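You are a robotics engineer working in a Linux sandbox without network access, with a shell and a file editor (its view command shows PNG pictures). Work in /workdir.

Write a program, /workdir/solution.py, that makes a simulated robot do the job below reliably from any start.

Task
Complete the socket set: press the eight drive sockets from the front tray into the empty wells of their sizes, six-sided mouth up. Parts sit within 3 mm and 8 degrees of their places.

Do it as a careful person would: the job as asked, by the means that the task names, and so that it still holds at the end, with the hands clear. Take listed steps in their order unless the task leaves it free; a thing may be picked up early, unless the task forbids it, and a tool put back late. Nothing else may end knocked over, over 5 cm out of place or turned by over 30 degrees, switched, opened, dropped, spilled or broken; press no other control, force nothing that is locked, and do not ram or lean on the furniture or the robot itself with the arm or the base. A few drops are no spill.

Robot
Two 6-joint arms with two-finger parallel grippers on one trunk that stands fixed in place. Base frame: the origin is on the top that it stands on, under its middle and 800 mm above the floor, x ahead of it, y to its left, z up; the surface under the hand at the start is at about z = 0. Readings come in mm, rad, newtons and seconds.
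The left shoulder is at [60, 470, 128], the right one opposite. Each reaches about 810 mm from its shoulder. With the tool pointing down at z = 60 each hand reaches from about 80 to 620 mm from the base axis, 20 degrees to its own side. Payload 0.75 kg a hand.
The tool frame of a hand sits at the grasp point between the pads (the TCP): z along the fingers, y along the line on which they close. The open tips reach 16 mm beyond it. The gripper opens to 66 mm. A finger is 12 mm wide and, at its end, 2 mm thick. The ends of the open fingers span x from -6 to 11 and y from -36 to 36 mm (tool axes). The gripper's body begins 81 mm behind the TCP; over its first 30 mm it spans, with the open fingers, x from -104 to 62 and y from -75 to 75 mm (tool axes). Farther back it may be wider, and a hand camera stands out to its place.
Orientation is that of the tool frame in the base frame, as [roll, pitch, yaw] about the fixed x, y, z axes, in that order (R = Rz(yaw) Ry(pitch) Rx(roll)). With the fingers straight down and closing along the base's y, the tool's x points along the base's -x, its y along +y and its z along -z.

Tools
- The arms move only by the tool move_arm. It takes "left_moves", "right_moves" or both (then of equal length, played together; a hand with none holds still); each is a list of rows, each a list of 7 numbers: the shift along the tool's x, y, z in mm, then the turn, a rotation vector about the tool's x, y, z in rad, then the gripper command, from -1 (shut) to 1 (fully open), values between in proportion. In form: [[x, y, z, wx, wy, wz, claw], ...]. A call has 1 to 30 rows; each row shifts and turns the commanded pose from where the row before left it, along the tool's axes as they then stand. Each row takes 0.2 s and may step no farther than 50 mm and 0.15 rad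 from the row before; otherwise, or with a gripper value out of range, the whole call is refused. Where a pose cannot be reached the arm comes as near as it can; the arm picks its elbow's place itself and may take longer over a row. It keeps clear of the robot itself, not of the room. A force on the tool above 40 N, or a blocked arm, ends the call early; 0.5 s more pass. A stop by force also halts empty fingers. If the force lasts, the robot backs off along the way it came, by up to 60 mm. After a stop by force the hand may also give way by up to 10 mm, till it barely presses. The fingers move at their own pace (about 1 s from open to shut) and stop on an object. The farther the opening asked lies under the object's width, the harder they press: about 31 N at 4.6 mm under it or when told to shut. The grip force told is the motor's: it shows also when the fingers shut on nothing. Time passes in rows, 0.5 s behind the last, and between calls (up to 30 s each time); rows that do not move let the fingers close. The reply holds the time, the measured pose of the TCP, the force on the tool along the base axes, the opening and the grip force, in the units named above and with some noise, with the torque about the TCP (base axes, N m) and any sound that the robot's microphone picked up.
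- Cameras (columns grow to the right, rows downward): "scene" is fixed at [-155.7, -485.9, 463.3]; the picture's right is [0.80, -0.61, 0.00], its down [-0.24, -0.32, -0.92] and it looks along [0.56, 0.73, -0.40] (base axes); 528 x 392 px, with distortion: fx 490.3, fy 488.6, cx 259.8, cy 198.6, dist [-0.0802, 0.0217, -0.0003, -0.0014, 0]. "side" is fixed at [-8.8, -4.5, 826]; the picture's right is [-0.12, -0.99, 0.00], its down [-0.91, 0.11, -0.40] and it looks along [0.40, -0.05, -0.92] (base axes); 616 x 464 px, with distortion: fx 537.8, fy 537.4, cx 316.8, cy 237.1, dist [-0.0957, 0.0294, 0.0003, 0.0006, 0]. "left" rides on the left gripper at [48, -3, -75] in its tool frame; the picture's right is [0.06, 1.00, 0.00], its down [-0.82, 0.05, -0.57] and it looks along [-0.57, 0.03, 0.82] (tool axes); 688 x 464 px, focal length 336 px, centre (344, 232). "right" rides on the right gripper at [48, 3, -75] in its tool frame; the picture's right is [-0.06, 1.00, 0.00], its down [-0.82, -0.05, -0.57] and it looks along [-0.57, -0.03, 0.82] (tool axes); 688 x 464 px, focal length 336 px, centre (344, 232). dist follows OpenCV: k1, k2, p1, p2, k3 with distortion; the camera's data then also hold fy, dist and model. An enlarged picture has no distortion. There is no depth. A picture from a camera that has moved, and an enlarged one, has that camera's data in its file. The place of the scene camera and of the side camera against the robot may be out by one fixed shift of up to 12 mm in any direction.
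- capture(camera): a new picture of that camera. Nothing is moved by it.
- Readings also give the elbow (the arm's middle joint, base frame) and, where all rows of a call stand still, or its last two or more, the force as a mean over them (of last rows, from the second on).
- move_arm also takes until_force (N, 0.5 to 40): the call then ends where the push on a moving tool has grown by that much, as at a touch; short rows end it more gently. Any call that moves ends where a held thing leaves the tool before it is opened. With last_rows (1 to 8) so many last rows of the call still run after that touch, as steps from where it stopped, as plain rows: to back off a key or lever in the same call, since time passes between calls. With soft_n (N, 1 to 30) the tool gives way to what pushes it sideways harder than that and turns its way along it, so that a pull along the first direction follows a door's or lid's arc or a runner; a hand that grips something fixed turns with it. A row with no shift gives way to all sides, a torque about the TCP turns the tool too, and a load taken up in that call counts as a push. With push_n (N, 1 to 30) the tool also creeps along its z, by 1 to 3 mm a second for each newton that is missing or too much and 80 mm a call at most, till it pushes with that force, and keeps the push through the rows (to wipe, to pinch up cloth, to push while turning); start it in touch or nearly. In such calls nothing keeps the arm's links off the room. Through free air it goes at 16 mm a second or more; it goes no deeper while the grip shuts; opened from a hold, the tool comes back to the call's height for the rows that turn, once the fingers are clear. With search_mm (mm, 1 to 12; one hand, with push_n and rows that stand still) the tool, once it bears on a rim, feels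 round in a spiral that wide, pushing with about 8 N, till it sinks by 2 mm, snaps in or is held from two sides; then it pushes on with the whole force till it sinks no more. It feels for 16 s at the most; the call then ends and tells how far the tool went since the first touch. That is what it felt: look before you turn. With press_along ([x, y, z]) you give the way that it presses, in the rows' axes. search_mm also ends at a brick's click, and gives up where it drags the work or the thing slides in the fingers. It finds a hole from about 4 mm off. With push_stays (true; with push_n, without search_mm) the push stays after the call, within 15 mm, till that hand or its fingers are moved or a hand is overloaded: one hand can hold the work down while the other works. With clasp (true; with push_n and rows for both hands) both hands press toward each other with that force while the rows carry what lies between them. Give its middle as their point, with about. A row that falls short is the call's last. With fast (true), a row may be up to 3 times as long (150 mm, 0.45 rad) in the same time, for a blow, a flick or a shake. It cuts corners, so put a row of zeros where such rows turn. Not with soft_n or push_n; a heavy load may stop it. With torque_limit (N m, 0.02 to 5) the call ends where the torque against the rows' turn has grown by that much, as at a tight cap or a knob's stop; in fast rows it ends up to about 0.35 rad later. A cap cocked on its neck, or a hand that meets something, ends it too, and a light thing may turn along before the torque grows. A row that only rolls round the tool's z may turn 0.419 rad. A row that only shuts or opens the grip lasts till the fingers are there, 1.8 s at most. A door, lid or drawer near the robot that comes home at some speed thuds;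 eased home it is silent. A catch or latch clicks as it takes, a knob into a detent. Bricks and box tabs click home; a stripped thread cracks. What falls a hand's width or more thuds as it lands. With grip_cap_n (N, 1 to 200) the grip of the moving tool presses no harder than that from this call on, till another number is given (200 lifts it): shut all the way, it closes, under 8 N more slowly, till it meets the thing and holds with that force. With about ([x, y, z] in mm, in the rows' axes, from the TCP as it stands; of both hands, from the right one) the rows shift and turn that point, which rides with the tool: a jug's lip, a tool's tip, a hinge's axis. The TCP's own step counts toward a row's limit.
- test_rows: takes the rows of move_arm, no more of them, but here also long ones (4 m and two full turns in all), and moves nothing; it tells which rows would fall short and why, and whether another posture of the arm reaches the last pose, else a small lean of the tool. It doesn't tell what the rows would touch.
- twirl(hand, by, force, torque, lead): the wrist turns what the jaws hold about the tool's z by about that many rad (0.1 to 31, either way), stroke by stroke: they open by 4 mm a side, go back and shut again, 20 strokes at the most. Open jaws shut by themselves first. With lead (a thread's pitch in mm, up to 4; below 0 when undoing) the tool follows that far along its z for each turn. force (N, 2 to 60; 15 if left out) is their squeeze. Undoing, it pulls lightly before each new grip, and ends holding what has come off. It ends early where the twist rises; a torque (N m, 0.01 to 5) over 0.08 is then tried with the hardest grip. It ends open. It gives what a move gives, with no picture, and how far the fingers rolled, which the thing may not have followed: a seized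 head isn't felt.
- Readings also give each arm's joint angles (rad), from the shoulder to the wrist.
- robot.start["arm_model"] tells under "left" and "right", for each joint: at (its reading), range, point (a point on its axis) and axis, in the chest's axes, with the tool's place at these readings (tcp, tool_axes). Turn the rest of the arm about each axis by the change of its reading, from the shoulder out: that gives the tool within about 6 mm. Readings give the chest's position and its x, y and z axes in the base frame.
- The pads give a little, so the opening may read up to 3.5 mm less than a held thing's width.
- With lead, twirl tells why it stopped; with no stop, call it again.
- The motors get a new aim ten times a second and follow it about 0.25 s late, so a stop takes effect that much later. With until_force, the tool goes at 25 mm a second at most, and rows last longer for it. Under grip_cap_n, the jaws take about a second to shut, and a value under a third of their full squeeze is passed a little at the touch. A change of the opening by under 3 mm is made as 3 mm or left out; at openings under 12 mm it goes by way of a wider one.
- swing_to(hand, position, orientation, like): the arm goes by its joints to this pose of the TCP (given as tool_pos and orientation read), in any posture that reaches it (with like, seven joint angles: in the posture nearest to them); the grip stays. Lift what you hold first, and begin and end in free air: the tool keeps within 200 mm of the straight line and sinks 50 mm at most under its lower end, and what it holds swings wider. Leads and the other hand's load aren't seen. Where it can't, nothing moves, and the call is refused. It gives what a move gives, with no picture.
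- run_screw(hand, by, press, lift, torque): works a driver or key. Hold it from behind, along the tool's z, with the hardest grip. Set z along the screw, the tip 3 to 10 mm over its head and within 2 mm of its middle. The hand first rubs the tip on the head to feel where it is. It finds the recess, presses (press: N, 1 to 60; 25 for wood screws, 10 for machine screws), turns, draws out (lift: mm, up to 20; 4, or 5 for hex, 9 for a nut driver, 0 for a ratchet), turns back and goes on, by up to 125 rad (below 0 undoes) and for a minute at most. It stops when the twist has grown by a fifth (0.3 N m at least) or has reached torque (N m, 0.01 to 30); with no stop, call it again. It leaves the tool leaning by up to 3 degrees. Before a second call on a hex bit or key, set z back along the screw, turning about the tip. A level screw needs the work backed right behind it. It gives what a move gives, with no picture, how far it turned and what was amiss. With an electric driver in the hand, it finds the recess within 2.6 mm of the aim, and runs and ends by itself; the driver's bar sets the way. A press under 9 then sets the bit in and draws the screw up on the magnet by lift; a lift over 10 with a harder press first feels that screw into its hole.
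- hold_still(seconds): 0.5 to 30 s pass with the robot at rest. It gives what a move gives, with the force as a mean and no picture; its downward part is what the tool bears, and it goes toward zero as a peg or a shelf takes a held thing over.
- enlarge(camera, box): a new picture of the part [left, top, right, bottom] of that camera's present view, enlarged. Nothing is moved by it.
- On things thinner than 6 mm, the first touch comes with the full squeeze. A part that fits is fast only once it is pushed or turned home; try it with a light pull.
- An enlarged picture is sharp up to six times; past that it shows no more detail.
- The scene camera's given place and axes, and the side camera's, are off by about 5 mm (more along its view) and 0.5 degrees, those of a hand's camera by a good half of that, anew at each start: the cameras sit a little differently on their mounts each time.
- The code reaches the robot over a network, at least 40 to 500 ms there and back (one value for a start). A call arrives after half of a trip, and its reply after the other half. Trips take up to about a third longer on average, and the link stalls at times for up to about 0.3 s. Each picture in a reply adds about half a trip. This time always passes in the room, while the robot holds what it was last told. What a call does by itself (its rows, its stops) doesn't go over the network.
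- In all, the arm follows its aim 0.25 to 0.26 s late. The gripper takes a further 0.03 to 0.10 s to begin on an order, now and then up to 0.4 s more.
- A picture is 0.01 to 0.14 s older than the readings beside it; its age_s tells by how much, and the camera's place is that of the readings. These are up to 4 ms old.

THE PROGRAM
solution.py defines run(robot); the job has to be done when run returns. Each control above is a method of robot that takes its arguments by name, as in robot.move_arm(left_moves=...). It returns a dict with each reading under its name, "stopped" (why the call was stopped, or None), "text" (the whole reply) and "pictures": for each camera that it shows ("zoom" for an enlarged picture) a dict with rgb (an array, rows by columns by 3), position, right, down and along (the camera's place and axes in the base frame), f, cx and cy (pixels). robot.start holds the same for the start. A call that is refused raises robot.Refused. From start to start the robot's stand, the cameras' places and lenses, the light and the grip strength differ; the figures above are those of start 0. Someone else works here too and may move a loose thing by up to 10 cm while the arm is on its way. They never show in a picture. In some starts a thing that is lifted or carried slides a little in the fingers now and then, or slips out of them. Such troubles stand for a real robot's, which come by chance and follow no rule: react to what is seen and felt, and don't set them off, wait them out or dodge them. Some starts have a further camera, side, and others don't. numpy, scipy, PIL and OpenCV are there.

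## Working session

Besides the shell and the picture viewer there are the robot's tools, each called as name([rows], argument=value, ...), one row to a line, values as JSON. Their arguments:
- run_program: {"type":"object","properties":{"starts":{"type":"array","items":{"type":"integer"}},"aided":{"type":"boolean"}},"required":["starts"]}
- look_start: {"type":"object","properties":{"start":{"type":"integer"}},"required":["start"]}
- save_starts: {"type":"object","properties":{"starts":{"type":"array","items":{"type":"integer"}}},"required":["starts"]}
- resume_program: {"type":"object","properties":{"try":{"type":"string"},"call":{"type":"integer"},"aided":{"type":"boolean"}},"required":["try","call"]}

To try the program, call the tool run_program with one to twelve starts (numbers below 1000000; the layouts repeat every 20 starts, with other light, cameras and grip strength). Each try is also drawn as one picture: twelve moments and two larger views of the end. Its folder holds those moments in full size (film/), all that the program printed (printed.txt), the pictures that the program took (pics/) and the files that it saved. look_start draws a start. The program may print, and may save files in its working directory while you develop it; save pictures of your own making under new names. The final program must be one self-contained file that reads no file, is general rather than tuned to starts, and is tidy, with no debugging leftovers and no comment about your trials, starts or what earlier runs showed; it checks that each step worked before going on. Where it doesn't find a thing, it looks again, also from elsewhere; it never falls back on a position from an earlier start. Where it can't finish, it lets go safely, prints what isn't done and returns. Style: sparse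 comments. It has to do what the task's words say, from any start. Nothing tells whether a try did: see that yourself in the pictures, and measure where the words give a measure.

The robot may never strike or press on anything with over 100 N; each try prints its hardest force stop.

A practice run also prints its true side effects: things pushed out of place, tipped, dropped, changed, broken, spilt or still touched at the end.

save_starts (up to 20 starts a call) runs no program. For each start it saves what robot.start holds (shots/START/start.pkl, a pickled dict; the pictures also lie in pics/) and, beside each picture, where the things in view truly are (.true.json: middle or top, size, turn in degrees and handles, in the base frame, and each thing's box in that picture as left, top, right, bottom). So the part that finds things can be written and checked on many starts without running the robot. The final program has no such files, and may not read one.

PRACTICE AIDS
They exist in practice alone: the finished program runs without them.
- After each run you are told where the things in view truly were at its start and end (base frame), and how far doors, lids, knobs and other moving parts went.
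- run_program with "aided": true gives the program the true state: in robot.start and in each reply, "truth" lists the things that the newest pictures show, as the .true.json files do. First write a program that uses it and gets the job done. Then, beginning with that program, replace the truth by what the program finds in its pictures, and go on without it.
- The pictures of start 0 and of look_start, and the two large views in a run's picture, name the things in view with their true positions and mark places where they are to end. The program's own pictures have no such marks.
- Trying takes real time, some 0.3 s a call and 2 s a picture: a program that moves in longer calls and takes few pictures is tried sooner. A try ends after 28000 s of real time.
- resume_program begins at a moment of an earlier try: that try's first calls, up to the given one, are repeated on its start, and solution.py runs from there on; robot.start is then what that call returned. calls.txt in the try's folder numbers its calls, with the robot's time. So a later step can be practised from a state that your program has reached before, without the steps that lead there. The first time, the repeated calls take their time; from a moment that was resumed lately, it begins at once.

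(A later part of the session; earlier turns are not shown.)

View /workdir/runs/002_start1/pics/000_side.png

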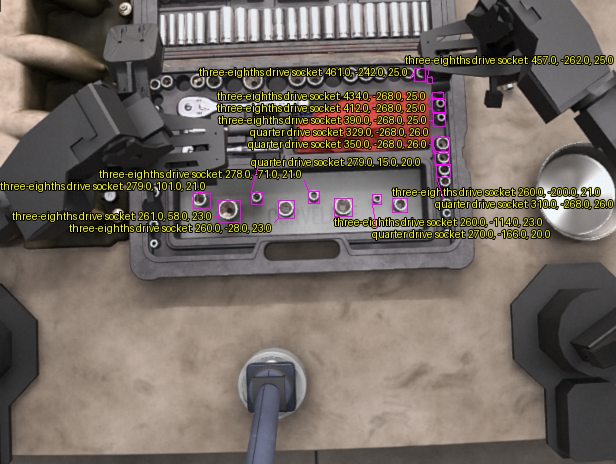

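```bash
cd /workdir; python3 -c "
import json,pickle,os
for s in range(20):
    st=pickle.load(open(f'shots/{s}/start.pkl','rb'))
    d=json.load(open(f'shots/{s}/pics/000_scene.true.json'))
    print(s, list(st['pictures'].keys()), st['left_tool_pos'], st['right_tool_pos'], st['chest position'], st['arm_model']['left']['point'][1], st['arm_model']['right']['point'][1])
    for x in d['things']:
        if 'socket' in x['name'] and x['foot_top_z'][0]<10.5: print('    ',x['name'][:5],x['centre'],x['size'],x['yaw'],x['tilt'],x['foot_top_z'])
    print('    others', [(x['name'][:12],x['centre'],x.get('size',[0])[0]) for x in d['things'] if not ('socket' in x['name'] and x['foot_top_z'][0]<10.5)])
" | head -230
```

```text
0 ['scene', 'right', 'left', 'side'] [330.0, 123.8, 214.9] [325.9, -131.7, 215.4] [0.0, -0.1, 128.1] [60.0, 470.0, 0.0] [60.0, -470.0, 0.0]
     three [311.0, 108.0, 23.0] [30.0, 30.0, 30.0] -90.0 0 [8.0, 38.0]
     three [310.0, -64.0, 23.0] [27.0, 27.0, 30.0] -90.0 0 [8.0, 38.0]
     three [310.0, 22.0, 23.0] [24.0, 24.0, 30.0] 83.0 0 [8.0, 38.0]
     three [329.0, 151.0, 21.0] [21.0, 21.0, 27.0] 83.0 0 [8.0, 35.0]
     three [310.0, -150.0, 21.0] [19.0, 19.0, 27.0] 78.0 0 [8.0, 35.0]
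     three [328.0, -21.0, 21.0] [17.0, 17.0, 27.0] 87.0 0 [8.0, 35.0]
     quart [329.0, 65.0, 20.0] [14.0, 14.0, 25.0] 80.0 0 [8.0, 33.0]
     quart [320.0, -116.0, 20.0] [12.0, 12.0, 25.0] -9.0 0 [8.0, 33.0]
    others [('small ratche', [401.0, 144.0, 36.0], 0), ('small ratche', [402.0, 163.0, 36.0], 0), ('small ratche', [402.0, 102.0, 30.0], 151.0), ('quarter driv', [342.0, -218.0, 26.0], 16.0), ('quarter driv', [309.0, -218.0, 26.0], 13.0), ('quarter driv', [294.0, -218.0, 26.0], 12.0), ('quarter driv', [360.0, -218.0, 26.0], 17.0), ('quarter driv', [324.0, 220.0, 26.0], 16.0)]
1 ['scene', 'right', 'left', 'side'] [275.4, 86.4, 273.5] [386.8, -267.2, 215.8] [-0.1, -0.2, 127.9] [60.0, 470.0, 0.0] [60.0, -470.0, 0.0]
     three [261.0, 58.0, 23.0] [30.0, 30.0, 30.0] -90.0 0 [8.0, 38.0]
     three [260.0, -114.0, 23.0] [27.0, 27.0, 30.0] -90.0 0 [8.0, 38.0]
     three [260.0, -28.0, 23.0] [24.0, 24.0, 30.0] 83.0 0 [8.0, 38.0]
     three [279.0, 101.0, 21.0] [21.0, 21.0, 27.0] 83.0 0 [8.0, 35.0]
     three [260.0, -200.0, 21.0] [19.0, 19.0, 27.0] 78.0 0 [8.0, 35.0]
     three [278.0, -71.0, 21.0] [17.0, 17.0, 27.0] 87.0 0 [8.0, 35.0]
     quart [279.0, 15.0, 20.0] [14.0, 14.0, 25.0] 80.0 0 [8.0, 33.0]
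     quart [270.0, -166.0, 20.0] [12.0, 12.0, 25.0] -9.0 0 [8.0, 33.0]
    others [('three-eighth', [390.0, -268.0, 25.0], 17.0), ('three-eighth', [412.0, -268.0, 25.0], 17.0), ('quarter driv', [350.0, -268.0, 26.0], 20.0), ('three-eighth', [434.0, -268.0, 25.0], 17.0), ('quarter driv', [329.0, -268.0, 26.0], 18.0), ('three-eighth', [457.0, -262.0, 25.0], 17.0), ('quarter driv', [310.0, -268.0, 26.0], 17.0), ('three-eighth', [461.0, -242.0, 25.0], 17.0)]
2 ['scene', 'right', 'left', 'side'] [329.5, 124.8, 214.9] [337.4, -97.5, 215.1] [-0.1, -0.0, 127.9] [60.0, 470.0, 0.0] [60.0, -470.0, 0.0]
     three [261.0, 108.0, 23.0] [30.0, 30.0, 30.0] -90.0 0 [8.0, 38.0]
     three [260.0, -64.0, 23.0] [27.0, 27.0, 30.0] -90.0 0 [8.0, 38.0]
     three [260.0, 22.0, 23.0] [24.0, 24.0, 30.0] 83.0 0 [8.0, 38.0]
     three [279.0, 151.0, 21.0] [21.0, 21.0, 27.0] 83.0 0 [8.0, 35.0]
     three [260.0, -150.0, 21.0] [19.0, 19.0, 27.0] 78.0 0 [8.0, 35.0]
     three [278.0, -21.0, 21.0] [17.0, 17.0, 27.0] 87.0 0 [8.0, 35.0]
     quart [279.0, 65.0, 20.0] [14.0, 14.0, 25.0] 80.0 0 [8.0, 33.0]
     quart [270.0, -116.0, 20.0] [12.0, 12.0, 25.0] -9.0 0 [8.0, 33.0]
    others [('small ratche', [351.0, 144.0, 36.0], 0), ('small ratche', [352.0, 163.0, 36.0], 0), ('small ratche', [352.0, 102.0, 30.0], 151.0), ('nylon pouch', [383.0, -106.0, 28.0], 0), ('large ratche', [419.0, 142.0, 36.0], 0), ('large ratche', [421.0, 166.0, 36.0], 0), ('spinner hand', [385.0, 93.0, 24.0], 28.0), ('large ratche', [420.0, 81.0, 28.0], 204.0)]
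3 ['scene', 'right', 'left', 'side'] [320.3, 150.1, 258.6] [330.9, -121.0, 251.4] [0.1, 0.1, 128.0] [60.0, 470.0, 0.0] [60.0, -470.0, 0.0]
     three [311.0, 108.0, 23.0] [30.0, 30.0, 30.0] -90.0 0 [8.0, 38.0]
     three [310.0, -64.0, 23.0] [27.0, 27.0, 30.0] -90.0 0 [8.0, 38.0]
     three [310.0, 22.0, 23.0] [24.0, 24.0, 30.0] 83.0 0 [8.0, 38.0]
     three [329.0, 151.0, 21.0] [21.0, 21.0, 27.0] 83.0 0 [8.0, 35.0]
     three [310.0, -150.0, 21.0] [19.0, 19.0, 27.0] 78.0 0 [8.0, 35.0]
     three [328.0, -21.0, 21.0] [17.0, 17.0, 27.0] 87.0 0 [8.0, 35.0]
     quart [329.0, 65.0, 20.0] [14.0, 14.0, 25.0] 80.0 0 [8.0, 33.0]
     quart [320.0, -116.0, 20.0] [12.0, 12.0, 25.0] -9.0 0 [8.0, 33.0]
    others [('small ratche', [401.0, 144.0, 36.0], 0), ('small ratche', [402.0, 163.0, 36.0], 0), ('small ratche', [402.0, 102.0, 30.0], 151.0), ('quarter driv', [307.0, 220.0, 26.0], 14.0), ('quarter driv', [324.0, 220.0, 26.0], 16.0), ('nylon pouch', [433.0, -106.0, 28.0], 0), ('quarter driv', [292.0, 220.0, 26.0], 13.0), ('quarter driv', [341.0, 220.0, 26.0], 16.0)]
4 ['scene', 'right', 'left', 'side'] [335.5, 108.3, 214.6] [351.5, -225.6, 247.0] [-0.1, -0.1, 128.0] [60.0, 470.0, 0.0] [60.0, -470.0, 0.0]
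     three [261.0, 58.0, 23.0] [30.0, 30.0, 30.0] -90.0 0 [8.0, 38.0]
     three [260.0, -114.0, 23.0] [27.0, 27.0, 30.0] -90.0 0 [8.0, 38.0]
     three [260.0, -28.0, 23.0] [24.0, 24.0, 30.0] 83.0 0 [8.0, 38.0]
     three [279.0, 101.0, 21.0] [21.0, 21.0, 27.0] 83.0 0 [8.0, 35.0]
     three [260.0, -200.0, 21.0] [19.0, 19.0, 27.0] 78.0 0 [8.0, 35.0]
     three [278.0, -71.0, 21.0] [17.0, 17.0, 27.0] 87.0 0 [8.0, 35.0]
     quart [279.0, 15.0, 20.0] [14.0, 14.0, 25.0] 80.0 0 [8.0, 33.0]
     quart [270.0, -166.0, 20.0] [12.0, 12.0, 25.0] -9.0 0 [8.0, 33.0]
    others [('small ratche', [351.0, 94.0, 36.0], 0), ('small ratche', [352.0, 113.0, 36.0], 0), ('small ratche', [352.0, 52.0, 30.0], 151.0), ('large ratche', [419.0, 92.0, 36.0], 0), ('large ratche', [421.0, 116.0, 36.0], 0), ('quarter driv', [351.0, 168.0, 26.0], 20.0), ('quarter driv', [329.0, 170.0, 26.0], 18.0), ('quarter driv', [310.0, 170.0, 26.0], 18.0)]
5 ['scene', 'right', 'left', 'side'] [322.5, 142.9, 215.3] [332.4, -114.3, 214.8] [-0.1, 0.2, 127.8] [60.0, 470.0, 0.0] [60.0, -470.0, 0.0]
     three [261.0, 108.0, 23.0] [30.0, 30.0, 30.0] -90.0 0 [8.0, 38.0]
     three [260.0, -64.0, 23.0] [27.0, 27.0, 30.0] -90.0 0 [8.0, 38.0]
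     three [260.0, 22.0, 23.0] [24.0, 24.0, 30.0] 83.0 0 [8.0, 38.0]
     three [279.0, 151.0, 21.0] [21.0, 21.0, 27.0] 83.0 0 [8.0, 35.0]
     three [260.0, -150.0, 21.0] [19.0, 19.0, 27.0] 78.0 0 [8.0, 35.0]
     three [278.0, -21.0, 21.0] [17.0, 17.0, 27.0] 87.0 0 [8.0, 35.0]
     quart [279.0, 65.0, 20.0] [14.0, 14.0, 25.0] 80.0 0 [8.0, 33.0]
     quart [270.0, -116.0, 20.0] [12.0, 12.0, 25.0] -9.0 0 [8.0, 33.0]
    others [('small ratche', [351.0, 144.0, 36.0], 0), ('small ratche', [352.0, 163.0, 36.0], 0), ('small ratche', [352.0, 102.0, 30.0], 151.0), ('nylon pouch', [383.0, -106.0, 28.0], 0), ('large ratche', [419.0, 142.0, 36.0], 0), ('quarter driv', [329.0, 220.0, 26.0], 18.0), ('quarter driv', [310.0, 220.0, 26.0], 18.0), ('large ratche', [421.0, 166.0, 36.0], 0)]
6 ['scene', 'right', 'left', 'side'] [368.2, 197.5, 216.0] [332.9, -113.1, 214.9] [-0.1, -0.1, 128.0] [60.0, 470.0, 0.0] [60.0, -470.0, 0.0]
     three [311.0, 108.0, 23.0] [30.0, 30.0, 30.0] -90.0 0 [8.0, 38.0]
     three [310.0, -64.0, 23.0] [27.0, 27.0, 30.0] -90.0 0 [8.0, 38.0]
     three [310.0, 22.0, 23.0] [24.0, 24.0, 30.0] 83.0 0 [8.0, 38.0]
     three [329.0, 151.0, 21.0] [21.0, 21.0, 27.0] 83.0 0 [8.0, 35.0]
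     three [310.0, -150.0, 21.0] [19.0, 19.0, 27.0] 78.0 0 [8.0, 35.0]
     three [328.0, -21.0, 21.0] [17.0, 17.0, 27.0] 87.0 0 [8.0, 35.0]
     quart [329.0, 65.0, 20.0] [14.0, 14.0, 25.0] 80.0 0 [8.0, 33.0]
     quart [320.0, -116.0, 20.0] [12.0, 12.0, 25.0] -9.0 0 [8.0, 33.0]
    others [('small ratche', [402.0, 163.0, 36.0], 0), ('small ratche', [401.0, 144.0, 36.0], 0), ('quarter driv', [360.0, 220.0, 26.0], 18.0), ('quarter driv', [379.0, 220.0, 26.0], 18.0), ('quarter driv', [341.0, 220.0, 26.0], 16.0), ('quarter driv', [401.0, 218.0, 26.0], 20.0), ('quarter driv', [324.0, 220.0, 26.0], 16.0), ('quarter driv', [307.0, 220.0, 26.0], 14.0)]
7 ['scene', 'right', 'left', 'side'] [280.2, 70.2, 269.5] [302.8, -181.1, 254.1] [0.1, 0.1, 128.1] [60.0, 470.0, 0.0] [60.0, -470.0, 0.0]
     three [261.0, 58.0, 23.0] [30.0, 30.0, 30.0] -90.0 0 [8.0, 38.0]
     three [260.0, -114.0, 23.0] [27.0, 27.0, 30.0] -90.0 0 [8.0, 38.0]
     three [260.0, -28.0, 23.0] [24.0, 24.0, 30.0] 83.0 0 [8.0, 38.0]
     three [279.0, 101.0, 21.0] [21.0, 21.0, 27.0] 83.0 0 [8.0, 35.0]
     three [260.0, -200.0, 21.0] [19.0, 19.0, 27.0] 78.0 0 [8.0, 35.0]
     three [278.0, -71.0, 21.0] [17.0, 17.0, 27.0] 87.0 0 [8.0, 35.0]
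     quart [279.0, 15.0, 20.0] [14.0, 14.0, 25.0] 80.0 0 [8.0, 33.0]
     quart [270.0, -166.0, 20.0] [12.0, 12.0, 25.0] -9.0 0 [8.0, 33.0]
    others [('nylon pouch', [383.0, -156.0, 28.0], 0), ('small ratche', [351.0, 94.0, 36.0], 0), ('small ratche', [352.0, 113.0, 36.0], 0), ('quarter driv', [310.0, -268.0, 26.0], 17.0), ('quarter driv', [292.0, -268.0, 26.0], 16.0), ('quarter driv', [329.0, -268.0, 26.0], 18.0), ('small ratche', [352.0, 52.0, 30.0], 151.0), ('quarter driv', [259.0, -268.0, 26.0], 13.0)]
8 ['scene', 'right', 'left', 'side'] [327.4, 132.4, 214.8] [332.4, -114.7, 215.2] [0.0, 0.3, 128.0] [60.0, 470.0, 0.0] [60.0, -470.0, 0.0]
     three [261.0, 108.0, 23.0] [30.0, 30.0, 30.0] -90.0 0 [8.0, 38.0]
     three [260.0, -64.0, 23.0] [27.0, 27.0, 30.0] -90.0 0 [8.0, 38.0]
     three [260.0, 22.0, 23.0] [24.0, 24.0, 30.0] 83.0 0 [8.0, 38.0]
     three [279.0, 151.0, 21.0] [21.0, 21.0, 27.0] 83.0 0 [8.0, 35.0]
     three [260.0, -150.0, 21.0] [19.0, 19.0, 27.0] 78.0 0 [8.0, 35.0]
     three [278.0, -21.0, 21.0] [17.0, 17.0, 27.0] 87.0 0 [8.0, 35.0]
     quart [279.0, 65.0, 20.0] [14.0, 14.0, 25.0] 80.0 0 [8.0, 33.0]
     quart [270.0, -116.0, 20.0] [12.0, 12.0, 25.0] -9.0 0 [8.0, 33.0]
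    others [('small ratche', [351.0, 144.0, 36.0], 0), ('small ratche', [352.0, 163.0, 36.0], 0), ('small ratche', [352.0, 102.0, 30.0], 151.0), ('nylon pouch', [383.0, -106.0, 28.0], 0), ('large ratche', [419.0, 142.0, 36.0], 0), ('large ratche', [421.0, 166.0, 36.0], 0), ('spinner hand', [385.0, 93.0, 24.0], 28.0), ('large ratche', [420.0, 81.0, 28.0], 204.0)]
9 ['scene', 'right', 'left', 'side'] [333.6, 116.8, 253.2] [325.7, -135.0, 215.8] [0.1, 0.1, 128.0] [60.0, 470.0, 0.0] [60.0, -470.0, 0.0]
     three [311.0, 108.0, 23.0] [30.0, 30.0, 30.0] -90.0 0 [8.0, 38.0]
     three [310.0, -64.0, 23.0] [27.0, 27.0, 30.0] -90.0 0 [8.0, 38.0]
     three [310.0, 22.0, 23.0] [24.0, 24.0, 30.0] 83.0 0 [8.0, 38.0]
     three [329.0, 151.0, 21.0] [21.0, 21.0, 27.0] 83.0 0 [8.0, 35.0]
     three [310.0, -150.0, 21.0] [19.0, 19.0, 27.0] 78.0 0 [8.0, 35.0]
     three [328.0, -21.0, 21.0] [17.0, 17.0, 27.0] 87.0 0 [8.0, 35.0]
     quart [329.0, 65.0, 20.0] [14.0, 14.0, 25.0] 80.0 0 [8.0, 33.0]
     quart [320.0, -116.0, 20.0] [12.0, 12.0, 25.0] -9.0 0 [8.0, 33.0]
    others [('quarter driv', [309.0, -218.0, 26.0], 13.0), ('quarter driv', [342.0, -218.0, 26.0], 16.0), ('quarter driv', [294.0, -218.0, 26.0], 12.0), ('quarter driv', [360.0, -218.0, 26.0], 17.0), ('quarter driv', [279.0, -218.0, 26.0], 12.0), ('quarter driv', [379.0, -218.0, 26.0], 18.0), ('quarter driv', [264.0, -218.0, 26.0], 12.0), ('nylon pouch', [433.0, -106.0, 28.0], 0)]
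10 ['scene', 'right', 'left', 'side'] [345.5, 66.9, 214.2] [300.2, -186.9, 260.8] [0.2, -0.1, 128.1] [60.0, 470.0, 0.0] [60.0, -470.0, 0.0]
     three [261.0, 58.0, 23.0] [30.0, 30.0, 30.0] -90.0 0 [8.0, 38.0]
     three [260.0, -114.0, 23.0] [27.0, 27.0, 30.0] -90.0 0 [8.0, 38.0]
     three [260.0, -28.0, 23.0] [24.0, 24.0, 30.0] 83.0 0 [8.0, 38.0]
     three [279.0, 101.0, 21.0] [21.0, 21.0, 27.0] 83.0 0 [8.0, 35.0]
     three [260.0, -200.0, 21.0] [19.0, 19.0, 27.0] 78.0 0 [8.0, 35.0]
     three [278.0, -71.0, 21.0] [17.0, 17.0, 27.0] 87.0 0 [8.0, 35.0]
     quart [279.0, 15.0, 20.0] [14.0, 14.0, 25.0] 80.0 0 [8.0, 33.0]
     quart [270.0, -166.0, 20.0] [12.0, 12.0, 25.0] -9.0 0 [8.0, 33.0]
    others [('small ratche', [351.0, 94.0, 36.0], 0), ('small ratche', [352.0, 52.0, 30.0], 151.0), ('small ratche', [352.0, 113.0, 36.0], 0), ('large ratche', [419.0, 92.0, 36.0], 0), ('spinner hand', [385.0, 43.0, 24.0], 28.0), ('large ratche', [420.0, 31.0, 28.0], 204.0), ('large ratche', [421.0, 116.0, 36.0], 0), ('quarter driv', [351.0, 168.0, 26.0], 20.0)]
11 ['scene', 'right', 'left', 'side'] [368.9, 195.1, 215.4] [320.9, -147.0, 267.4] [-0.1, 0.0, 128.2] [60.0, 470.0, 0.0] [60.0, -470.0, 0.0]
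     three [261.0, 108.0, 23.0] [30.0, 30.0, 30.0] -90.0 0 [8.0, 38.0]
     three [260.0, -64.0, 23.0] [27.0, 27.0, 30.0] -90.0 0 [8.0, 38.0]
     three [260.0, 22.0, 23.0] [24.0, 24.0, 30.0] 83.0 0 [8.0, 38.0]
     three [279.0, 151.0, 21.0] [21.0, 21.0, 27.0] 83.0 0 [8.0, 35.0]
     three [260.0, -150.0, 21.0] [19.0, 19.0, 27.0] 78.0 0 [8.0, 35.0]
     three [278.0, -21.0, 21.0] [17.0, 17.0, 27.0] 87.0 0 [8.0, 35.0]
     quart [279.0, 65.0, 20.0] [14.0, 14.0, 25.0] 80.0 0 [8.0, 33.0]
     quart [270.0, -116.0, 20.0] [12.0, 12.0, 25.0] -9.0 0 [8.0, 33.0]
    others [('small ratche', [352.0, 163.0, 36.0], 0), ('small ratche', [351.0, 144.0, 36.0], 0), ('large ratche', [421.0, 166.0, 36.0], 0), ('large ratche', [419.0, 142.0, 36.0], 0), ('three-eighth', [378.0, 219.0, 25.0], 17.0), ('quarter driv', [351.0, 218.0, 26.0], 20.0), ('three-eighth', [398.0, 218.0, 25.0], 17.0), ('quarter driv', [329.0, 220.0, 26.0], 18.0)]
12 ['scene', 'right', 'left', 'side'] [372.7, 188.4, 215.3] [315.6, -157.6, 237.8] [0.1, 0.0, 127.9] [60.0, 470.0, 0.0] [60.0, -470.0, 0.0]
     three [261.0, 108.0, 23.0] [30.0, 30.0, 30.0] -90.0 0 [8.0, 38.0]
     three [260.0, -64.0, 23.0] [27.0, 27.0, 30.0] -90.0 0 [8.0, 38.0]
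     three [260.0, 22.0, 23.0] [24.0, 24.0, 30.0] 83.0 0 [8.0, 38.0]
     three [279.0, 151.0, 21.0] [21.0, 21.0, 27.0] 83.0 0 [8.0, 35.0]
     three [260.0, -150.0, 21.0] [19.0, 19.0, 27.0] 78.0 0 [8.0, 35.0]
     three [278.0, -21.0, 21.0] [17.0, 17.0, 27.0] 87.0 0 [8.0, 35.0]
     quart [279.0, 65.0, 20.0] [14.0, 14.0, 25.0] 80.0 0 [8.0, 33.0]
     quart [270.0, -116.0, 20.0] [12.0, 12.0, 25.0] -9.0 0 [8.0, 33.0]
    others [('small ratche', [352.0, 163.0, 36.0], 0), ('small ratche', [351.0, 144.0, 36.0], 0), ('large ratche', [421.0, 166.0, 36.0], 0), ('large ratche', [419.0, 142.0, 36.0], 0), ('three-eighth', [378.0, 219.0, 25.0], 17.0), ('quarter driv', [351.0, 218.0, 26.0], 20.0), ('three-eighth', [398.0, 218.0, 25.0], 17.0), ('small ratche', [352.0, 102.0, 30.0], 151.0)]
13 ['scene', 'right', 'left', 'side'] [329.4, 126.8, 214.7] [323.5, -138.2, 215.1] [0.1, 0.0, 128.1] [60.0, 470.0, 0.0] [60.0, -470.0, 0.0]
     three [261.0, 108.0, 23.0] [30.0, 30.0, 30.0] -90.0 0 [8.0, 38.0]
     three [260.0, -64.0, 23.0] [27.0, 27.0, 30.0] -90.0 0 [8.0, 38.0]
     three [260.0, 22.0, 23.0] [24.0, 24.0, 30.0] 83.0 0 [8.0, 38.0]
     three [279.0, 151.0, 21.0] [21.0, 21.0, 27.0] 83.0 0 [8.0, 35.0]
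     three [260.0, -150.0, 21.0] [19.0, 19.0, 27.0] 78.0 0 [8.0, 35.0]
     three [278.0, -21.0, 21.0] [17.0, 17.0, 27.0] 87.0 0 [8.0, 35.0]
     quart [279.0, 65.0, 20.0] [14.0, 14.0, 25.0] 80.0 0 [8.0, 33.0]
     quart [270.0, -116.0, 20.0] [12.0, 12.0, 25.0] -9.0 0 [8.0, 33.0]
    others [('small ratche', [351.0, 144.0, 36.0], 0), ('small ratche', [352.0, 163.0, 36.0], 0), ('small ratche', [352.0, 102.0, 30.0], 151.0), ('nylon pouch', [383.0, -106.0, 28.0], 0), ('large ratche', [419.0, 142.0, 36.0], 0), ('large ratche', [421.0, 166.0, 36.0], 0), ('spinner hand', [385.0, 93.0, 24.0], 28.0), ('large ratche', [420.0, 81.0, 28.0], 204.0)]
14 ['scene', 'right', 'left', 'side'] [369.1, 196.1, 215.2] [326.5, -132.5, 215.5] [0.1, -0.1, 128.1] [60.0, 470.0, 0.0] [60.0, -470.0, 0.0]
     three [261.0, 108.0, 23.0] [30.0, 30.0, 30.0] -90.0 0 [8.0, 38.0]
     three [260.0, -64.0, 23.0] [27.0, 27.0, 30.0] -90.0 0 [8.0, 38.0]
     three [260.0, 22.0, 23.0] [24.0, 24.0, 30.0] 83.0 0 [8.0, 38.0]
     three [279.0, 151.0, 21.0] [21.0, 21.0, 27.0] 83.0 0 [8.0, 35.0]
     three [260.0, -150.0, 21.0] [19.0, 19.0, 27.0] 78.0 0 [8.0, 35.0]
     three [278.0, -21.0, 21.0] [17.0, 17.0, 27.0] 87.0 0 [8.0, 35.0]
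     quart [279.0, 65.0, 20.0] [14.0, 14.0, 25.0] 80.0 0 [8.0, 33.0]
     quart [270.0, -116.0, 20.0] [12.0, 12.0, 25.0] -9.0 0 [8.0, 33.0]
    others [('small ratche', [352.0, 163.0, 36.0], 0), ('small ratche', [351.0, 144.0, 36.0], 0), ('large ratche', [421.0, 166.0, 36.0], 0), ('large ratche', [419.0, 142.0, 36.0], 0), ('three-eighth', [378.0, 219.0, 25.0], 17.0), ('quarter driv', [351.0, 218.0, 26.0], 20.0), ('three-eighth', [398.0, 218.0, 25.0], 17.0), ('nylon pouch', [383.0, -106.0, 28.0], 0)]
15 ['scene', 'right', 'left', 'side'] [309.2, 172.7, 281.6] [319.2, -148.1, 215.4] [-0.0, -0.0, 128.0] [60.0, 470.0, 0.0] [60.0, -470.0, 0.0]
     three [261.0, 108.0, 23.0] [30.0, 30.0, 30.0] -90.0 0 [8.0, 38.0]
     three [260.0, -64.0, 23.0] [27.0, 27.0, 30.0] -90.0 0 [8.0, 38.0]
     three [260.0, 22.0, 23.0] [24.0, 24.0, 30.0] 83.0 0 [8.0, 38.0]
     three [279.0, 151.0, 21.0] [21.0, 21.0, 27.0] 83.0 0 [8.0, 35.0]
     three [260.0, -150.0, 21.0] [19.0, 19.0, 27.0] 78.0 0 [8.0, 35.0]
     three [278.0, -21.0, 21.0] [17.0, 17.0, 27.0] 87.0 0 [8.0, 35.0]
     quart [279.0, 65.0, 20.0] [14.0, 14.0, 25.0] 80.0 0 [8.0, 33.0]
     quart [270.0, -116.0, 20.0] [12.0, 12.0, 25.0] -9.0 0 [8.0, 33.0]
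    others [('nylon pouch', [383.0, -106.0, 28.0], 0), ('quarter driv', [310.0, -218.0, 26.0], 17.0), ('quarter driv', [329.0, -218.0, 26.0], 18.0), ('quarter driv', [292.0, -218.0, 26.0], 16.0), ('quarter driv', [350.0, -218.0, 26.0], 20.0), ('quarter driv', [259.0, -218.0, 26.0], 13.0), ('three-eighth', [390.0, -218.0, 25.0], 17.0), ('quarter driv', [244.0, -218.0, 26.0], 12.0)]
16 ['scene', 'right', 'left', 'side'] [332.2, 118.4, 214.8] [329.5, -123.6, 215.3] [0.0, -0.1, 127.8] [60.0, 470.0, 0.0] [60.0, -470.0, 0.0]
     three [261.0, 108.0, 23.0] [30.0, 30.0, 30.0] -90.0 0 [8.0, 38.0]
     three [260.0, -64.0, 23.0] [27.0, 27.0, 30.0] -90.0 0 [8.0, 38.0]
     three [260.0, 22.0, 23.0] [24.0, 24.0, 30.0] 83.0 0 [8.0, 38.0]
     three [279.0, 151.0, 21.0] [21.0, 21.0, 27.0] 83.0 0 [8.0, 35.0]
     three [260.0, -150.0, 21.0] [19.0, 19.0, 27.0] 78.0 0 [8.0, 35.0]
     three [278.0, -21.0, 21.0] [17.0, 17.0, 27.0] 87.0 0 [8.0, 35.0]
     quart [279.0, 65.0, 20.0] [14.0, 14.0, 25.0] 80.0 0 [8.0, 33.0]
     quart [270.0, -116.0, 20.0] [12.0, 12.0, 25.0] -9.0 0 [8.0, 33.0]
    others [('small ratche', [351.0, 144.0, 36.0], 0), ('small ratche', [352.0, 163.0, 36.0], 0), ('small ratche', [352.0, 102.0, 30.0], 151.0), ('large ratche', [419.0, 142.0, 36.0], 0), ('nylon pouch', [383.0, -106.0, 28.0], 0), ('large ratche', [421.0, 166.0, 36.0], 0), ('large ratche', [420.0, 81.0, 28.0], 204.0), ('spinner hand', [385.0, 93.0, 24.0], 28.0)]
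17 ['scene', 'right', 'left', 'side'] [330.0, 125.2, 236.0] [330.3, -121.2, 215.1] [-0.0, 0.1, 128.0] [60.0, 470.0, 0.0] [60.0, -470.0, 0.0]
     three [261.0, 108.0, 23.0] [30.0, 30.0, 30.0] -90.0 0 [8.0, 38.0]
     three [260.0, -64.0, 23.0] [27.0, 27.0, 30.0] -90.0 0 [8.0, 38.0]
     three [260.0, 22.0, 23.0] [24.0, 24.0, 30.0] 83.0 0 [8.0, 38.0]
     three [279.0, 151.0, 21.0] [21.0, 21.0, 27.0] 83.0 0 [8.0, 35.0]
     three [260.0, -150.0, 21.0] [19.0, 19.0, 27.0] 78.0 0 [8.0, 35.0]
     three [278.0, -21.0, 21.0] [17.0, 17.0, 27.0] 87.0 0 [8.0, 35.0]
     quart [279.0, 65.0, 20.0] [14.0, 14.0, 25.0] 80.0 0 [8.0, 33.0]
     quart [270.0, -116.0, 20.0] [12.0, 12.0, 25.0] -9.0 0 [8.0, 33.0]
    others [('nylon pouch', [383.0, -106.0, 28.0], 0), ('small ratche', [351.0, 144.0, 36.0], 0), ('small ratche', [352.0, 163.0, 36.0], 0), ('small ratche', [352.0, 102.0, 30.0], 151.0), ('quarter driv', [329.0, -218.0, 26.0], 18.0), ('quarter driv', [310.0, -218.0, 26.0], 17.0), ('quarter driv', [350.0, -218.0, 26.0], 20.0), ('quarter driv', [292.0, -218.0, 26.0], 16.0)]
18 ['scene', 'right', 'left', 'side'] [320.5, 149.2, 266.0] [317.2, -154.0, 247.3] [0.2, -0.1, 128.0] [60.0, 470.0, 0.0] [60.0, -470.0, 0.0]
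     three [261.0, 108.0, 23.0] [30.0, 30.0, 30.0] -90.0 0 [8.0, 38.0]
     three [260.0, -64.0, 23.0] [27.0, 27.0, 30.0] -90.0 0 [8.0, 38.0]
     three [260.0, 22.0, 23.0] [24.0, 24.0, 30.0] 83.0 0 [8.0, 38.0]
     three [279.0, 151.0, 21.0] [21.0, 21.0, 27.0] 83.0 0 [8.0, 35.0]
     three [260.0, -150.0, 21.0] [19.0, 19.0, 27.0] 78.0 0 [8.0, 35.0]
     three [278.0, -21.0, 21.0] [17.0, 17.0, 27.0] 87.0 0 [8.0, 35.0]
     quart [279.0, 65.0, 20.0] [14.0, 14.0, 25.0] 80.0 0 [8.0, 33.0]
     quart [270.0, -116.0, 20.0] [12.0, 12.0, 25.0] -9.0 0 [8.0, 33.0]
    others [('quarter driv', [310.0, -218.0, 26.0], 17.0), ('quarter driv', [329.0, -218.0, 26.0], 18.0), ('quarter driv', [292.0, -218.0, 26.0], 16.0), ('small ratche', [351.0, 144.0, 36.0], 0), ('small ratche', [352.0, 163.0, 36.0], 0), ('quarter driv', [350.0, -218.0, 26.0], 20.0), ('nylon pouch', [383.0, -106.0, 28.0], 0), ('quarter driv', [259.0, -218.0, 26.0], 13.0)]
19 ['scene', 'right', 'left', 'side'] [332.5, 118.6, 215.0] [327.4, -128.5, 215.0] [0.0, 0.1, 127.9] [60.0, 470.0, 0.0] [60.0, -470.0, 0.0]
     three [261.0, 108.0, 23.0] [30.0, 30.0, 30.0] -90.0 0 [8.0, 38.0]
     three [260.0, -64.0, 23.0] [27.0, 27.0, 30.0] -90.0 0 [8.0, 38.0]
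     three [260.0, 22.0, 23.0] [24.0, 24.0, 30.0] 83.0 0 [8.0, 38.0]
     three [279.0, 151.0, 21.0] [21.0, 21.0, 27.0] 83.0 0 [8.0, 35.0]
     three [260.0, -150.0, 21.0] [19.0, 19.0, 27.0] 78.0 0 [8.0, 35.0]
     three [278.0, -21.0, 21.0] [17.0, 17.0, 27.0] 87.0 0 [8.0, 35.0]
     quart [279.0, 65.0, 20.0] [14.0, 14.0, 25.0] 80.0 0 [8.0, 33.0]
     quart [270.0, -116.0, 20.0] [12.0, 12.0, 25.0] -9.0 0 [8.0, 33.0]
    others [('small ratche', [351.0, 144.0, 36.0], 0), ('small ratche', [352.0, 163.0, 36.0], 0), ('small ratche', [352.0, 102.0, 30.0], 151.0), ('nylon pouch', [383.0, -106.0, 28.0], 0), ('large ratche', [419.0, 142.0, 36.0], 0), ('large ratche', [421.0, 166.0, 36.0], 0), ('quarter driv', [329.0, -218.0, 26.0], 18.0), ('spinner hand', [385.0, 93.0, 24.0], 28.0)]
```

```bash
cd /workdir; mkdir -p v; python3 -c "
import pickle, numpy as np, cv2
for cam in ['side','scene','left','right']:
  ims=[]
  for s in range(20):
    st=pickle.load(open(f'shots/{s}/start.pkl','rb'))
    im=st['pictures'][cam]['rgb'] if cam in st['pictures'] else np.zeros((464,616,3),np.uint8)
    im=cv2.resize(im,(492,370),interpolation=cv2.INTER_AREA).copy()
    cv2.putText(im,str(s),(5,25),0,1,(255,255,0),2)
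    ims.append(im)
  M=np.vstack([np.hstack(ims[i*4:i*4+4]) for i in range(5)])
  cv2.imwrite(f'v/all_{cam}.jpg',M[:,:,::-1],[1,90])
"
```

```text
(no output)
```

View /workdir/v/all_side.jpg

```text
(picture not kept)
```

```bash
cd /workdir; mkdir -p dev; cat > dev/base.py <<'EOF'
import numpy as np, pickle, cv2
from scipy.spatial.transform import Rotation as Rot

def down(yaw=0.0):
    return Rot.from_euler('z', yaw).as_matrix() @ np.diag([-1.0, 1.0, -1.0])

class Arm:
    def __init__(s, robot, side):
        s.r, s.side = robot, side
        s.last = robot.start
        s.p, s.R = s.pose()
        s.g = 1.0
    def pose(s, rep=None):
        rep = rep or s.last
        return np.array(rep[s.side+'_tool_pos']), Rot.from_euler('xyz', rep[s.side+'_orientation']).as_matrix()
    def rows(s, p, R, step=40.0, turn=0.14, n=None):
        p = np.asarray(p, float)
        w = Rot.from_matrix(s.R.T @ R).as_rotvec()
        n = n or max(1, int(np.ceil(max(np.linalg.norm(p-s.p)/step, np.linalg.norm(w)/turn))))
        d = (p-s.p)/n
        out = []
        Rk = s.R
        for k in range(n):
            out.append([*map(float, Rk.T @ d), *map(float, w/n), float(s.g)])
            Rk = Rk @ Rot.from_rotvec(w/n).as_matrix()
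        return out
    def go(s, p, R=None, g=None, still=1, step=40.0, **kw):
        R = s.R if R is None else R
        if g is not None: s.g = g
        rows = s.rows(p, R, step) + [[0,0,0,0,0,0,float(s.g)]]*still
        rep = s.r.move_arm(**{s.side+'_moves': rows}, **kw)
        s.last = rep
        s.p, s.R = np.asarray(p, float), R
        return rep
    def report(s, tag=''):
        p, R = s.pose()
        print(tag, s.side, 't', s.last['clock'], 'cmd', s.p.round(1), 'got', p.round(1), 'rot', np.degrees(Rot.from_matrix(R @ s.R.T).as_rotvec()).round(2), 'F', s.last[s.side+'_wrist_force'], 'w', s.last[s.side+'_grip_width'], s.last[s.side+'_finger_force'], s.last['stopped'])
EOF
cat dev/base.py > solution.py; cat >> solution.py <<'EOF'

def run(robot):
    L, Rr = Arm(robot,'left'), Arm(robot,'right')
    log = []
    def snap(a, tag):
        rep = robot.capture(camera=a.side)
        log.append((tag, a.side, rep))
    rep = Rr.go([300,-330,220], down()); Rr.report()
    print(rep['text']); print(rep['pictures'].keys())
    L.go([300,330,220], down()); L.report()
    log.append(('side','side',robot.capture(camera='side')))
    rep = robot.enlarge(camera='side', box=[130,120,450,330]); log.append(('sidez','zoom',rep)); print(rep['text']); print({k:v for k,v in rep['pictures']['zoom'].items() if k!='rgb'}, rep['pictures']['zoom']['rgb'].shape)
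    for a, pts in ((L, [(290,130,110),(290,40,110),(290,220,110),(380,220,110),(480,170,110),(480,60,110)]), (Rr, [(290,-130,110),(290,-40,110),(290,-220,110),(380,-220,110),(480,-170,110),(480,-60,110)])):
        for p in pts:
            a.go(p, down()); a.report()
            snap(a, str(p))
        rep = robot.enlarge(camera=a.side, box=[244,20,444,220]); log.append(('z','zoom',rep)); print(rep['text']); print({k:v for k,v in rep['pictures']['zoom'].items() if k!='rgb'}, rep['pictures']['zoom']['rgb'].shape)
        a.go([300,330*(1 if a is L else -1),220], down())
    pickle.dump(log, open('log.pkl','wb'))
EOF
```

```text
(no output)
```

run_program(starts=[0], aided=true)

```text
start 0: the program ran to its end; ended at 32 s after 32 calls; force stops 0; side effects: none; picture: runs/003_start0/film.png
truly, at the start (base frame, mm): three-eighths drive socket middle [311.0, 108.0, 23.0], turned -90.0 degrees; three-eighths drive socket middle [310.0, -64.0, 23.0], turned -90.0 degrees; three-eighths drive socket middle [310.0, 22.0, 23.0], turned 83.0 degrees; three-eighths drive socket middle [329.0, 151.0, 21.0], turned 83.0 degrees; three-eighths drive socket middle [310.0, -150.0, 21.0], turned 78.0 degrees; three-eighths drive socket middle [328.0, -21.0, 21.0], turned 87.0 degrees; quarter drive socket middle [329.0, 65.0, 20.0], turned 80.0 degrees; quarter drive socket middle [320.0, -116.0, 20.0], turned -9.0 degrees; small ratchet reversing lever middle [401.0, 144.0, 36.0], turned to -24.0 degrees (shut -24.0, open 24.0); small ratchet release button middle [402.0, 163.0, 36.0], slid to -0.0 (shut 0.0, open 2.0); small ratchet middle [402.0, 102.0, 30.0], turned -90.0 degrees; quarter drive socket middle [342.0, -218.0, 26.0], turned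 153.0 degrees; quarter drive socket middle [309.0, -218.0, 26.0], turned -12.0 degrees; quarter drive socket middle [294.0, -218.0, 26.0], turned 159.0 degrees; quarter drive socket middle [360.0, -218.0, 26.0], turned 87.0 degrees; quarter drive socket middle [324.0, 220.0, 26.0], turned 90.0 degrees
truly, at the end (base frame, mm): three-eighths drive socket middle [311.0, 108.0, 23.0], turned -90.0 degrees; three-eighths drive socket middle [310.0, -64.0, 23.0], turned -90.0 degrees; three-eighths drive socket middle [310.0, 22.0, 23.0], turned 83.0 degrees; three-eighths drive socket middle [329.0, 151.0, 21.0], turned 83.0 degrees; three-eighths drive socket middle [310.0, -150.0, 21.0], turned 78.0 degrees; three-eighths drive socket middle [328.0, -21.0, 21.0], turned 87.0 degrees; quarter drive socket middle [329.0, 65.0, 20.0], turned 80.0 degrees; quarter drive socket middle [320.0, -116.0, 20.0], turned -9.0 degrees; flange nut middle [310.0, 282.0, 23.0], turned -90.0 degrees; wide stud washer middle [310.0, 282.0, 19.0], turned -90.0 degrees; steel parts dish middle [320.0, -430.0, 21.0], turned -90.0 degrees; quarter drive socket middle [292.0, 220.0, 26.0], turned 36.0 degrees; quarter drive socket middle [307.0, 220.0, 26.0], turned -105.0 degrees; quarter drive socket middle [324.0, 220.0, 26.0], turned 90.0 degrees; quarter drive socket middle [264.0, 220.0, 26.0], turned 98.0 degrees; quarter drive socket middle [294.0, -218.0, 26.0], turned 159.0 degrees
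truly, parts that move: small ratchet reversing lever turns from -24 (shut) to 24 (open) degrees: -24 at the start, -24 to -24 on the way, -24 at the end; small ratchet release button slides from 0 (shut) to 2 (open) mm: -0 at the start, -0 to -0 on the way, -0 at the end; large ratchet release button slides from 0 (shut) to 2 (open) mm: -0 at the start, -0 to -0 on the way, -0 at the end; large ratchet reversing lever turns from -24 (shut) to 24 (open) degrees: -24 at the start, -24 to -24 on the way, -24 at the end
[[1.0, 0.0, 0.0], [0.0, 1.0, 0.0], [0.0, 0.0, 1.0]]
dict_keys([])
 left t 4.1 cmd [300. 330. 220.] got [300.5 327.3 221. ] rot [-0.38  0.11  0.21] F [3.5, -2.7, 2.4] w 66.0 0.1 None
1.90 times; it has an f, cx and cy of its own
{'position': array([ -8.8,  -4.5, 826. ]), 'right': array([-0.1169, -0.9931,  0.    ]), 'down': array([-0.9111,  0.1072, -0.398 ]), 'along': array([ 0.3953, -0.0465, -0.9174]), 'f': 1020.9, 'cx': 360.5, 'cy': 254.5, 'age_s': 0.041} (462, 616, 3)
 left t 6.5 cmd [290. 130. 110.] got [287.8 133.3 111.8] rot [0.09 0.11 0.09] F [-2.7, 5.6, -0.4] w 66.0 0.1 None
 left t 8.1 cmd [290.  40. 110.] got [289.   42.8 110.3] rot [0.21 0.   0.09] F [-3.5, 6.4, -1.3] w 66.0 0.0 None
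 left t 10.2 cmd [290. 220. 110.] got [286.9 218.3 109.3] rot [-0.03  0.11  0.21] F [3.9, -5.2, 0.4] w 66.0 0.0 None
 left t 11.8 cmd [380. 220. 110.] got [375.2 222.3 108.9] rot [-0.09  0.29  0.32] F [-5.2, 3.2, -0.9] w 66.0 0.2 None
 left t 13.4 cmd [480. 170. 110.] got [478.2 169.3 109.8] rot [-0.09  0.4   0.21] F [-6.4, 5.3, -1.2] w 66.0 0.1 None
 left t 14.9 cmd [480.  60. 110.] got [481.   75.8 109.1] rot [-0.09  0.4  -0.15] F [-4.1, 4.1, -0.5] w 66.0 0.0 None
2.32 times; it has an f, cx and cy of its own
{'position': array([432.9,  73.7, 183.7]), 'right': array([-0.0565,  0.9984,  0.0011]), 'down': array([0.8208, 0.0457, 0.5694]), 'along': array([ 0.5685,  0.0331, -0.8221]), 'f': 779.6, 'cx': 344.0, 'cy': 491.8, 'age_s': 0.023} (464, 688, 3)
 right t 20.2 cmd [ 290. -130.  110.] got [ 285.6 -133.1  110.4] rot [-0.38  0.11  0.09] F [-3.3, -5.0, -1.2] w 66.0 0.1 None
 right t 21.8 cmd [290. -40. 110.] got [289.3 -41.5 111.2] rot [-0.38 -0.    0.21] F [-3.4, -7.0, -1.1] w 66.0 0.0 None
 right t 23.8 cmd [ 290. -220.  110.] got [ 289.6 -217.7  109.1] rot [-0.21  0.11  0.21] F [2.9, 4.4, 1.0] w 66.0 0.0 None
 right t 25.4 cmd [ 380. -220.  110.] got [ 377.1 -219.5  110.3] rot [-0.02  0.17  0.21] F [-3.9, -3.4, 0.2] w 66.0 0.0 None
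 right t 27.0 cmd [ 480. -170.  110.] got [ 478.4 -169.5  111.1] rot [-0.02  0.29  0.21] F [-6.6, -5.2, -2.0] w 66.0 0.0 None
 right t 28.6 cmd [480. -60. 110.] got [479.7 -74.9 109.9] rot [-0.09  0.29  0.44] F [-3.3, -2.8, 1.0] w 66.0 0.0 None
2.32 times; it has an f, cx and cy of its own
{'position': array([432. , -73.3, 186.1]), 'right': array([ 5.480e-02,  9.985e-01, -1.000e-04]), 'down': array([ 0.8196, -0.045 ,  0.5712]), 'along': array([ 0.5703, -0.0314, -0.8208]), 'f': 779.6, 'cx': 344.0, 'cy': 491.8, 'age_s': 0.039} (464, 688, 3)
```

```bash
cd /workdir; ls runs/003_start0 runs/003_start0/pics | head -60; cat runs/003_start0/calls.txt | head -5; head -30 runs/003_start0/printed.txt; python3 -c "
import pickle,cv2,numpy as np
log=pickle.load(open('runs/003_start0/log.pkl','rb'))
ims=[r['pictures'][c]['rgb'] for t,c,r in log]
print([(t,c) for t,c,r in log])
cv2.imwrite('v/a.png',cv2.resize(ims[1],None,fx=2,fy=2,interpolation=cv2.INTER_CUBIC)[:,:,::-1])
cv2.imwrite('v/b.jpg',np.vstack([np.hstack(ims[2:4]),np.hstack(ims[4:6]),np.hstack(ims[6:8])])[:,:,::-1],[1,92])
cv2.imwrite('v/c.jpg',np.vstack([np.hstack(ims[9:11]),np.hstack(ims[11:13]),np.hstack(ims[13:15])])[:,:,::-1],[1,92])
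"
```

```text
runs/003_start0:
calls.txt
film
film.png
log.pkl
pics
printed.txt
solution.py

runs/003_start0/pics:
000_left.json
000_left.png
000_right.json
000_right.png
000_scene.json
000_scene.png
000_side.json
000_side.png
003_side.json
003_side.png
004_zoom.json
004_zoom.png
007_left.json
007_left.png
009_left.json
009_left.png
011_left.json
011_left.png
014_left.json
014_left.png
016_left.json
016_left.png
018_left.json
018_left.png
019_zoom.json
019_zoom.png
023_right.json
023_right.png
025_right.json
025_right.png
028_right.json
028_right.png
030_right.json
030_right.png
032_right.json
032_right.png
034_right.json
034_right.png
035_zoom.json
035_zoom.png
1 2.1 s move_arm
2 4.1 s move_arm
3 4.2 s capture
4 4.4 s enlarge
5 6.5 s move_arm
 right t 2.1 cmd [ 300. -330.  220.] got [ 302.3 -329.7  221.3] rot [ 0.32  0.11 -0.03] F [3.3, 2.2, 2.3] w 66.0 0.1 None
clock: 2.1
left_tool_pos: [330.2, 123.2, 214.6]
left_orientation: [3.128, -0.012, 3.135]
left_wrist_force: [2.0, -2.8, 1.3]
left_moment: [0.07, -0.02, 0.01]
left_grip_width: 66.0
left_finger_force: 0.0
left_joint angles: [0.908, 0.293, 0.0, 1.222, 0.002, 1.646, 0.901]
left_elbow: [149.1, 356.9, 398.0]
right_tool_pos: [302.3, -329.7, 221.3]
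right_orientation: [3.136, -0.002, 3.141]
right_wrist_force: [3.3, 2.2, 2.3]
right_moment: [0.04, -0.02, -0.02]
right_grip_width: 66.0
right_finger_force: 0.1
right_joint angles: [0.522, -0.262, 0.0, 1.873, 0.005, 1.529, 0.52]
right_elbow: [43.1, -480.1, 433.0]
right joints allow a turn about the tool's z of: [2.443, -3.491]
chest position: [0.0, -0.1, 128.1]
chest axes: [[1.0, 0.0, 0.0], [0.0, 1.0, 0.0], [0.0, 0.0, 1.0]]
dict_keys([])
 left t 4.1 cmd [300. 330. 220.] got [300.5 327.3 221. ] rot [-0.38  0.11  0.21] F [3.5, -2.7, 2.4] w 66.0 0.1 None
1.90 times; it has an f, cx and cy of its own
{'position': array([ -8.8,  -4.5, 826. ]), 'right': array([-0.1169, -0.9931,  0.    ]), 'down': array([-0.9111,  0.1072, -0.398 ]), 'along': array([ 0.3953, -0.0465, -0.9174]), 'f': 1020.9, 'cx': 360.5, 'cy': 254.5, 'age_s': 0.041} (462, 616, 3)
 left t 6.5 cmd [290. 130. 110.] got [287.8 133.3 111.8] rot [0.09 0.11 0.09] F [-2.7, 5.6, -0.4] w 66.0 0.1 None
 left t 8.1 cmd [290.  40. 110.] got [289.   42.8 110.3] rot [0.21 0.   0.09] F [-3.5, 6.4, -1.3] w 66.0 0.0 None
 left t 10.2 cmd [290. 220. 110.] got [286.9 218.3 109.3] rot [-0.03  0.11  0.21] F [3.9, -5.2, 0.4] w 66.0 0.0 None
 left t 11.8 cmd [380. 220. 110.] got [375.2 222.3 108.9] rot [-0.09  0.29  0.32] F [-5.2, 3.2, -0.9] w 66.0 0.2 None
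 left t 13.4 cmd [480. 170. 110.] got [478.2 169.3 109.8] rot [-0.09  0.4   0.21] F [-6.4, 5.3, -1.2] w 66.0 0.1 None
[('side', 'side'), ('sidez', 'zoom'), ('(290, 130, 110)', 'left'), ('(290, 40, 110)', 'left'), ('(290, 220, 110)', 'left'), ('(380, 220, 110)', 'left'), ('(480, 170, 110)', 'left'), ('(480, 60, 110)', 'left'), ('z', 'zoom'), ('(290, -130, 110)', 'right'), ('(290, -40, 110)', 'right'), ('(290, -220, 110)', 'right'), ('(380, -220, 110)', 'right'), ('(480, -170, 110)', 'right'), ('(480, -60, 110)', 'right'), ('z', 'zoom')]
```

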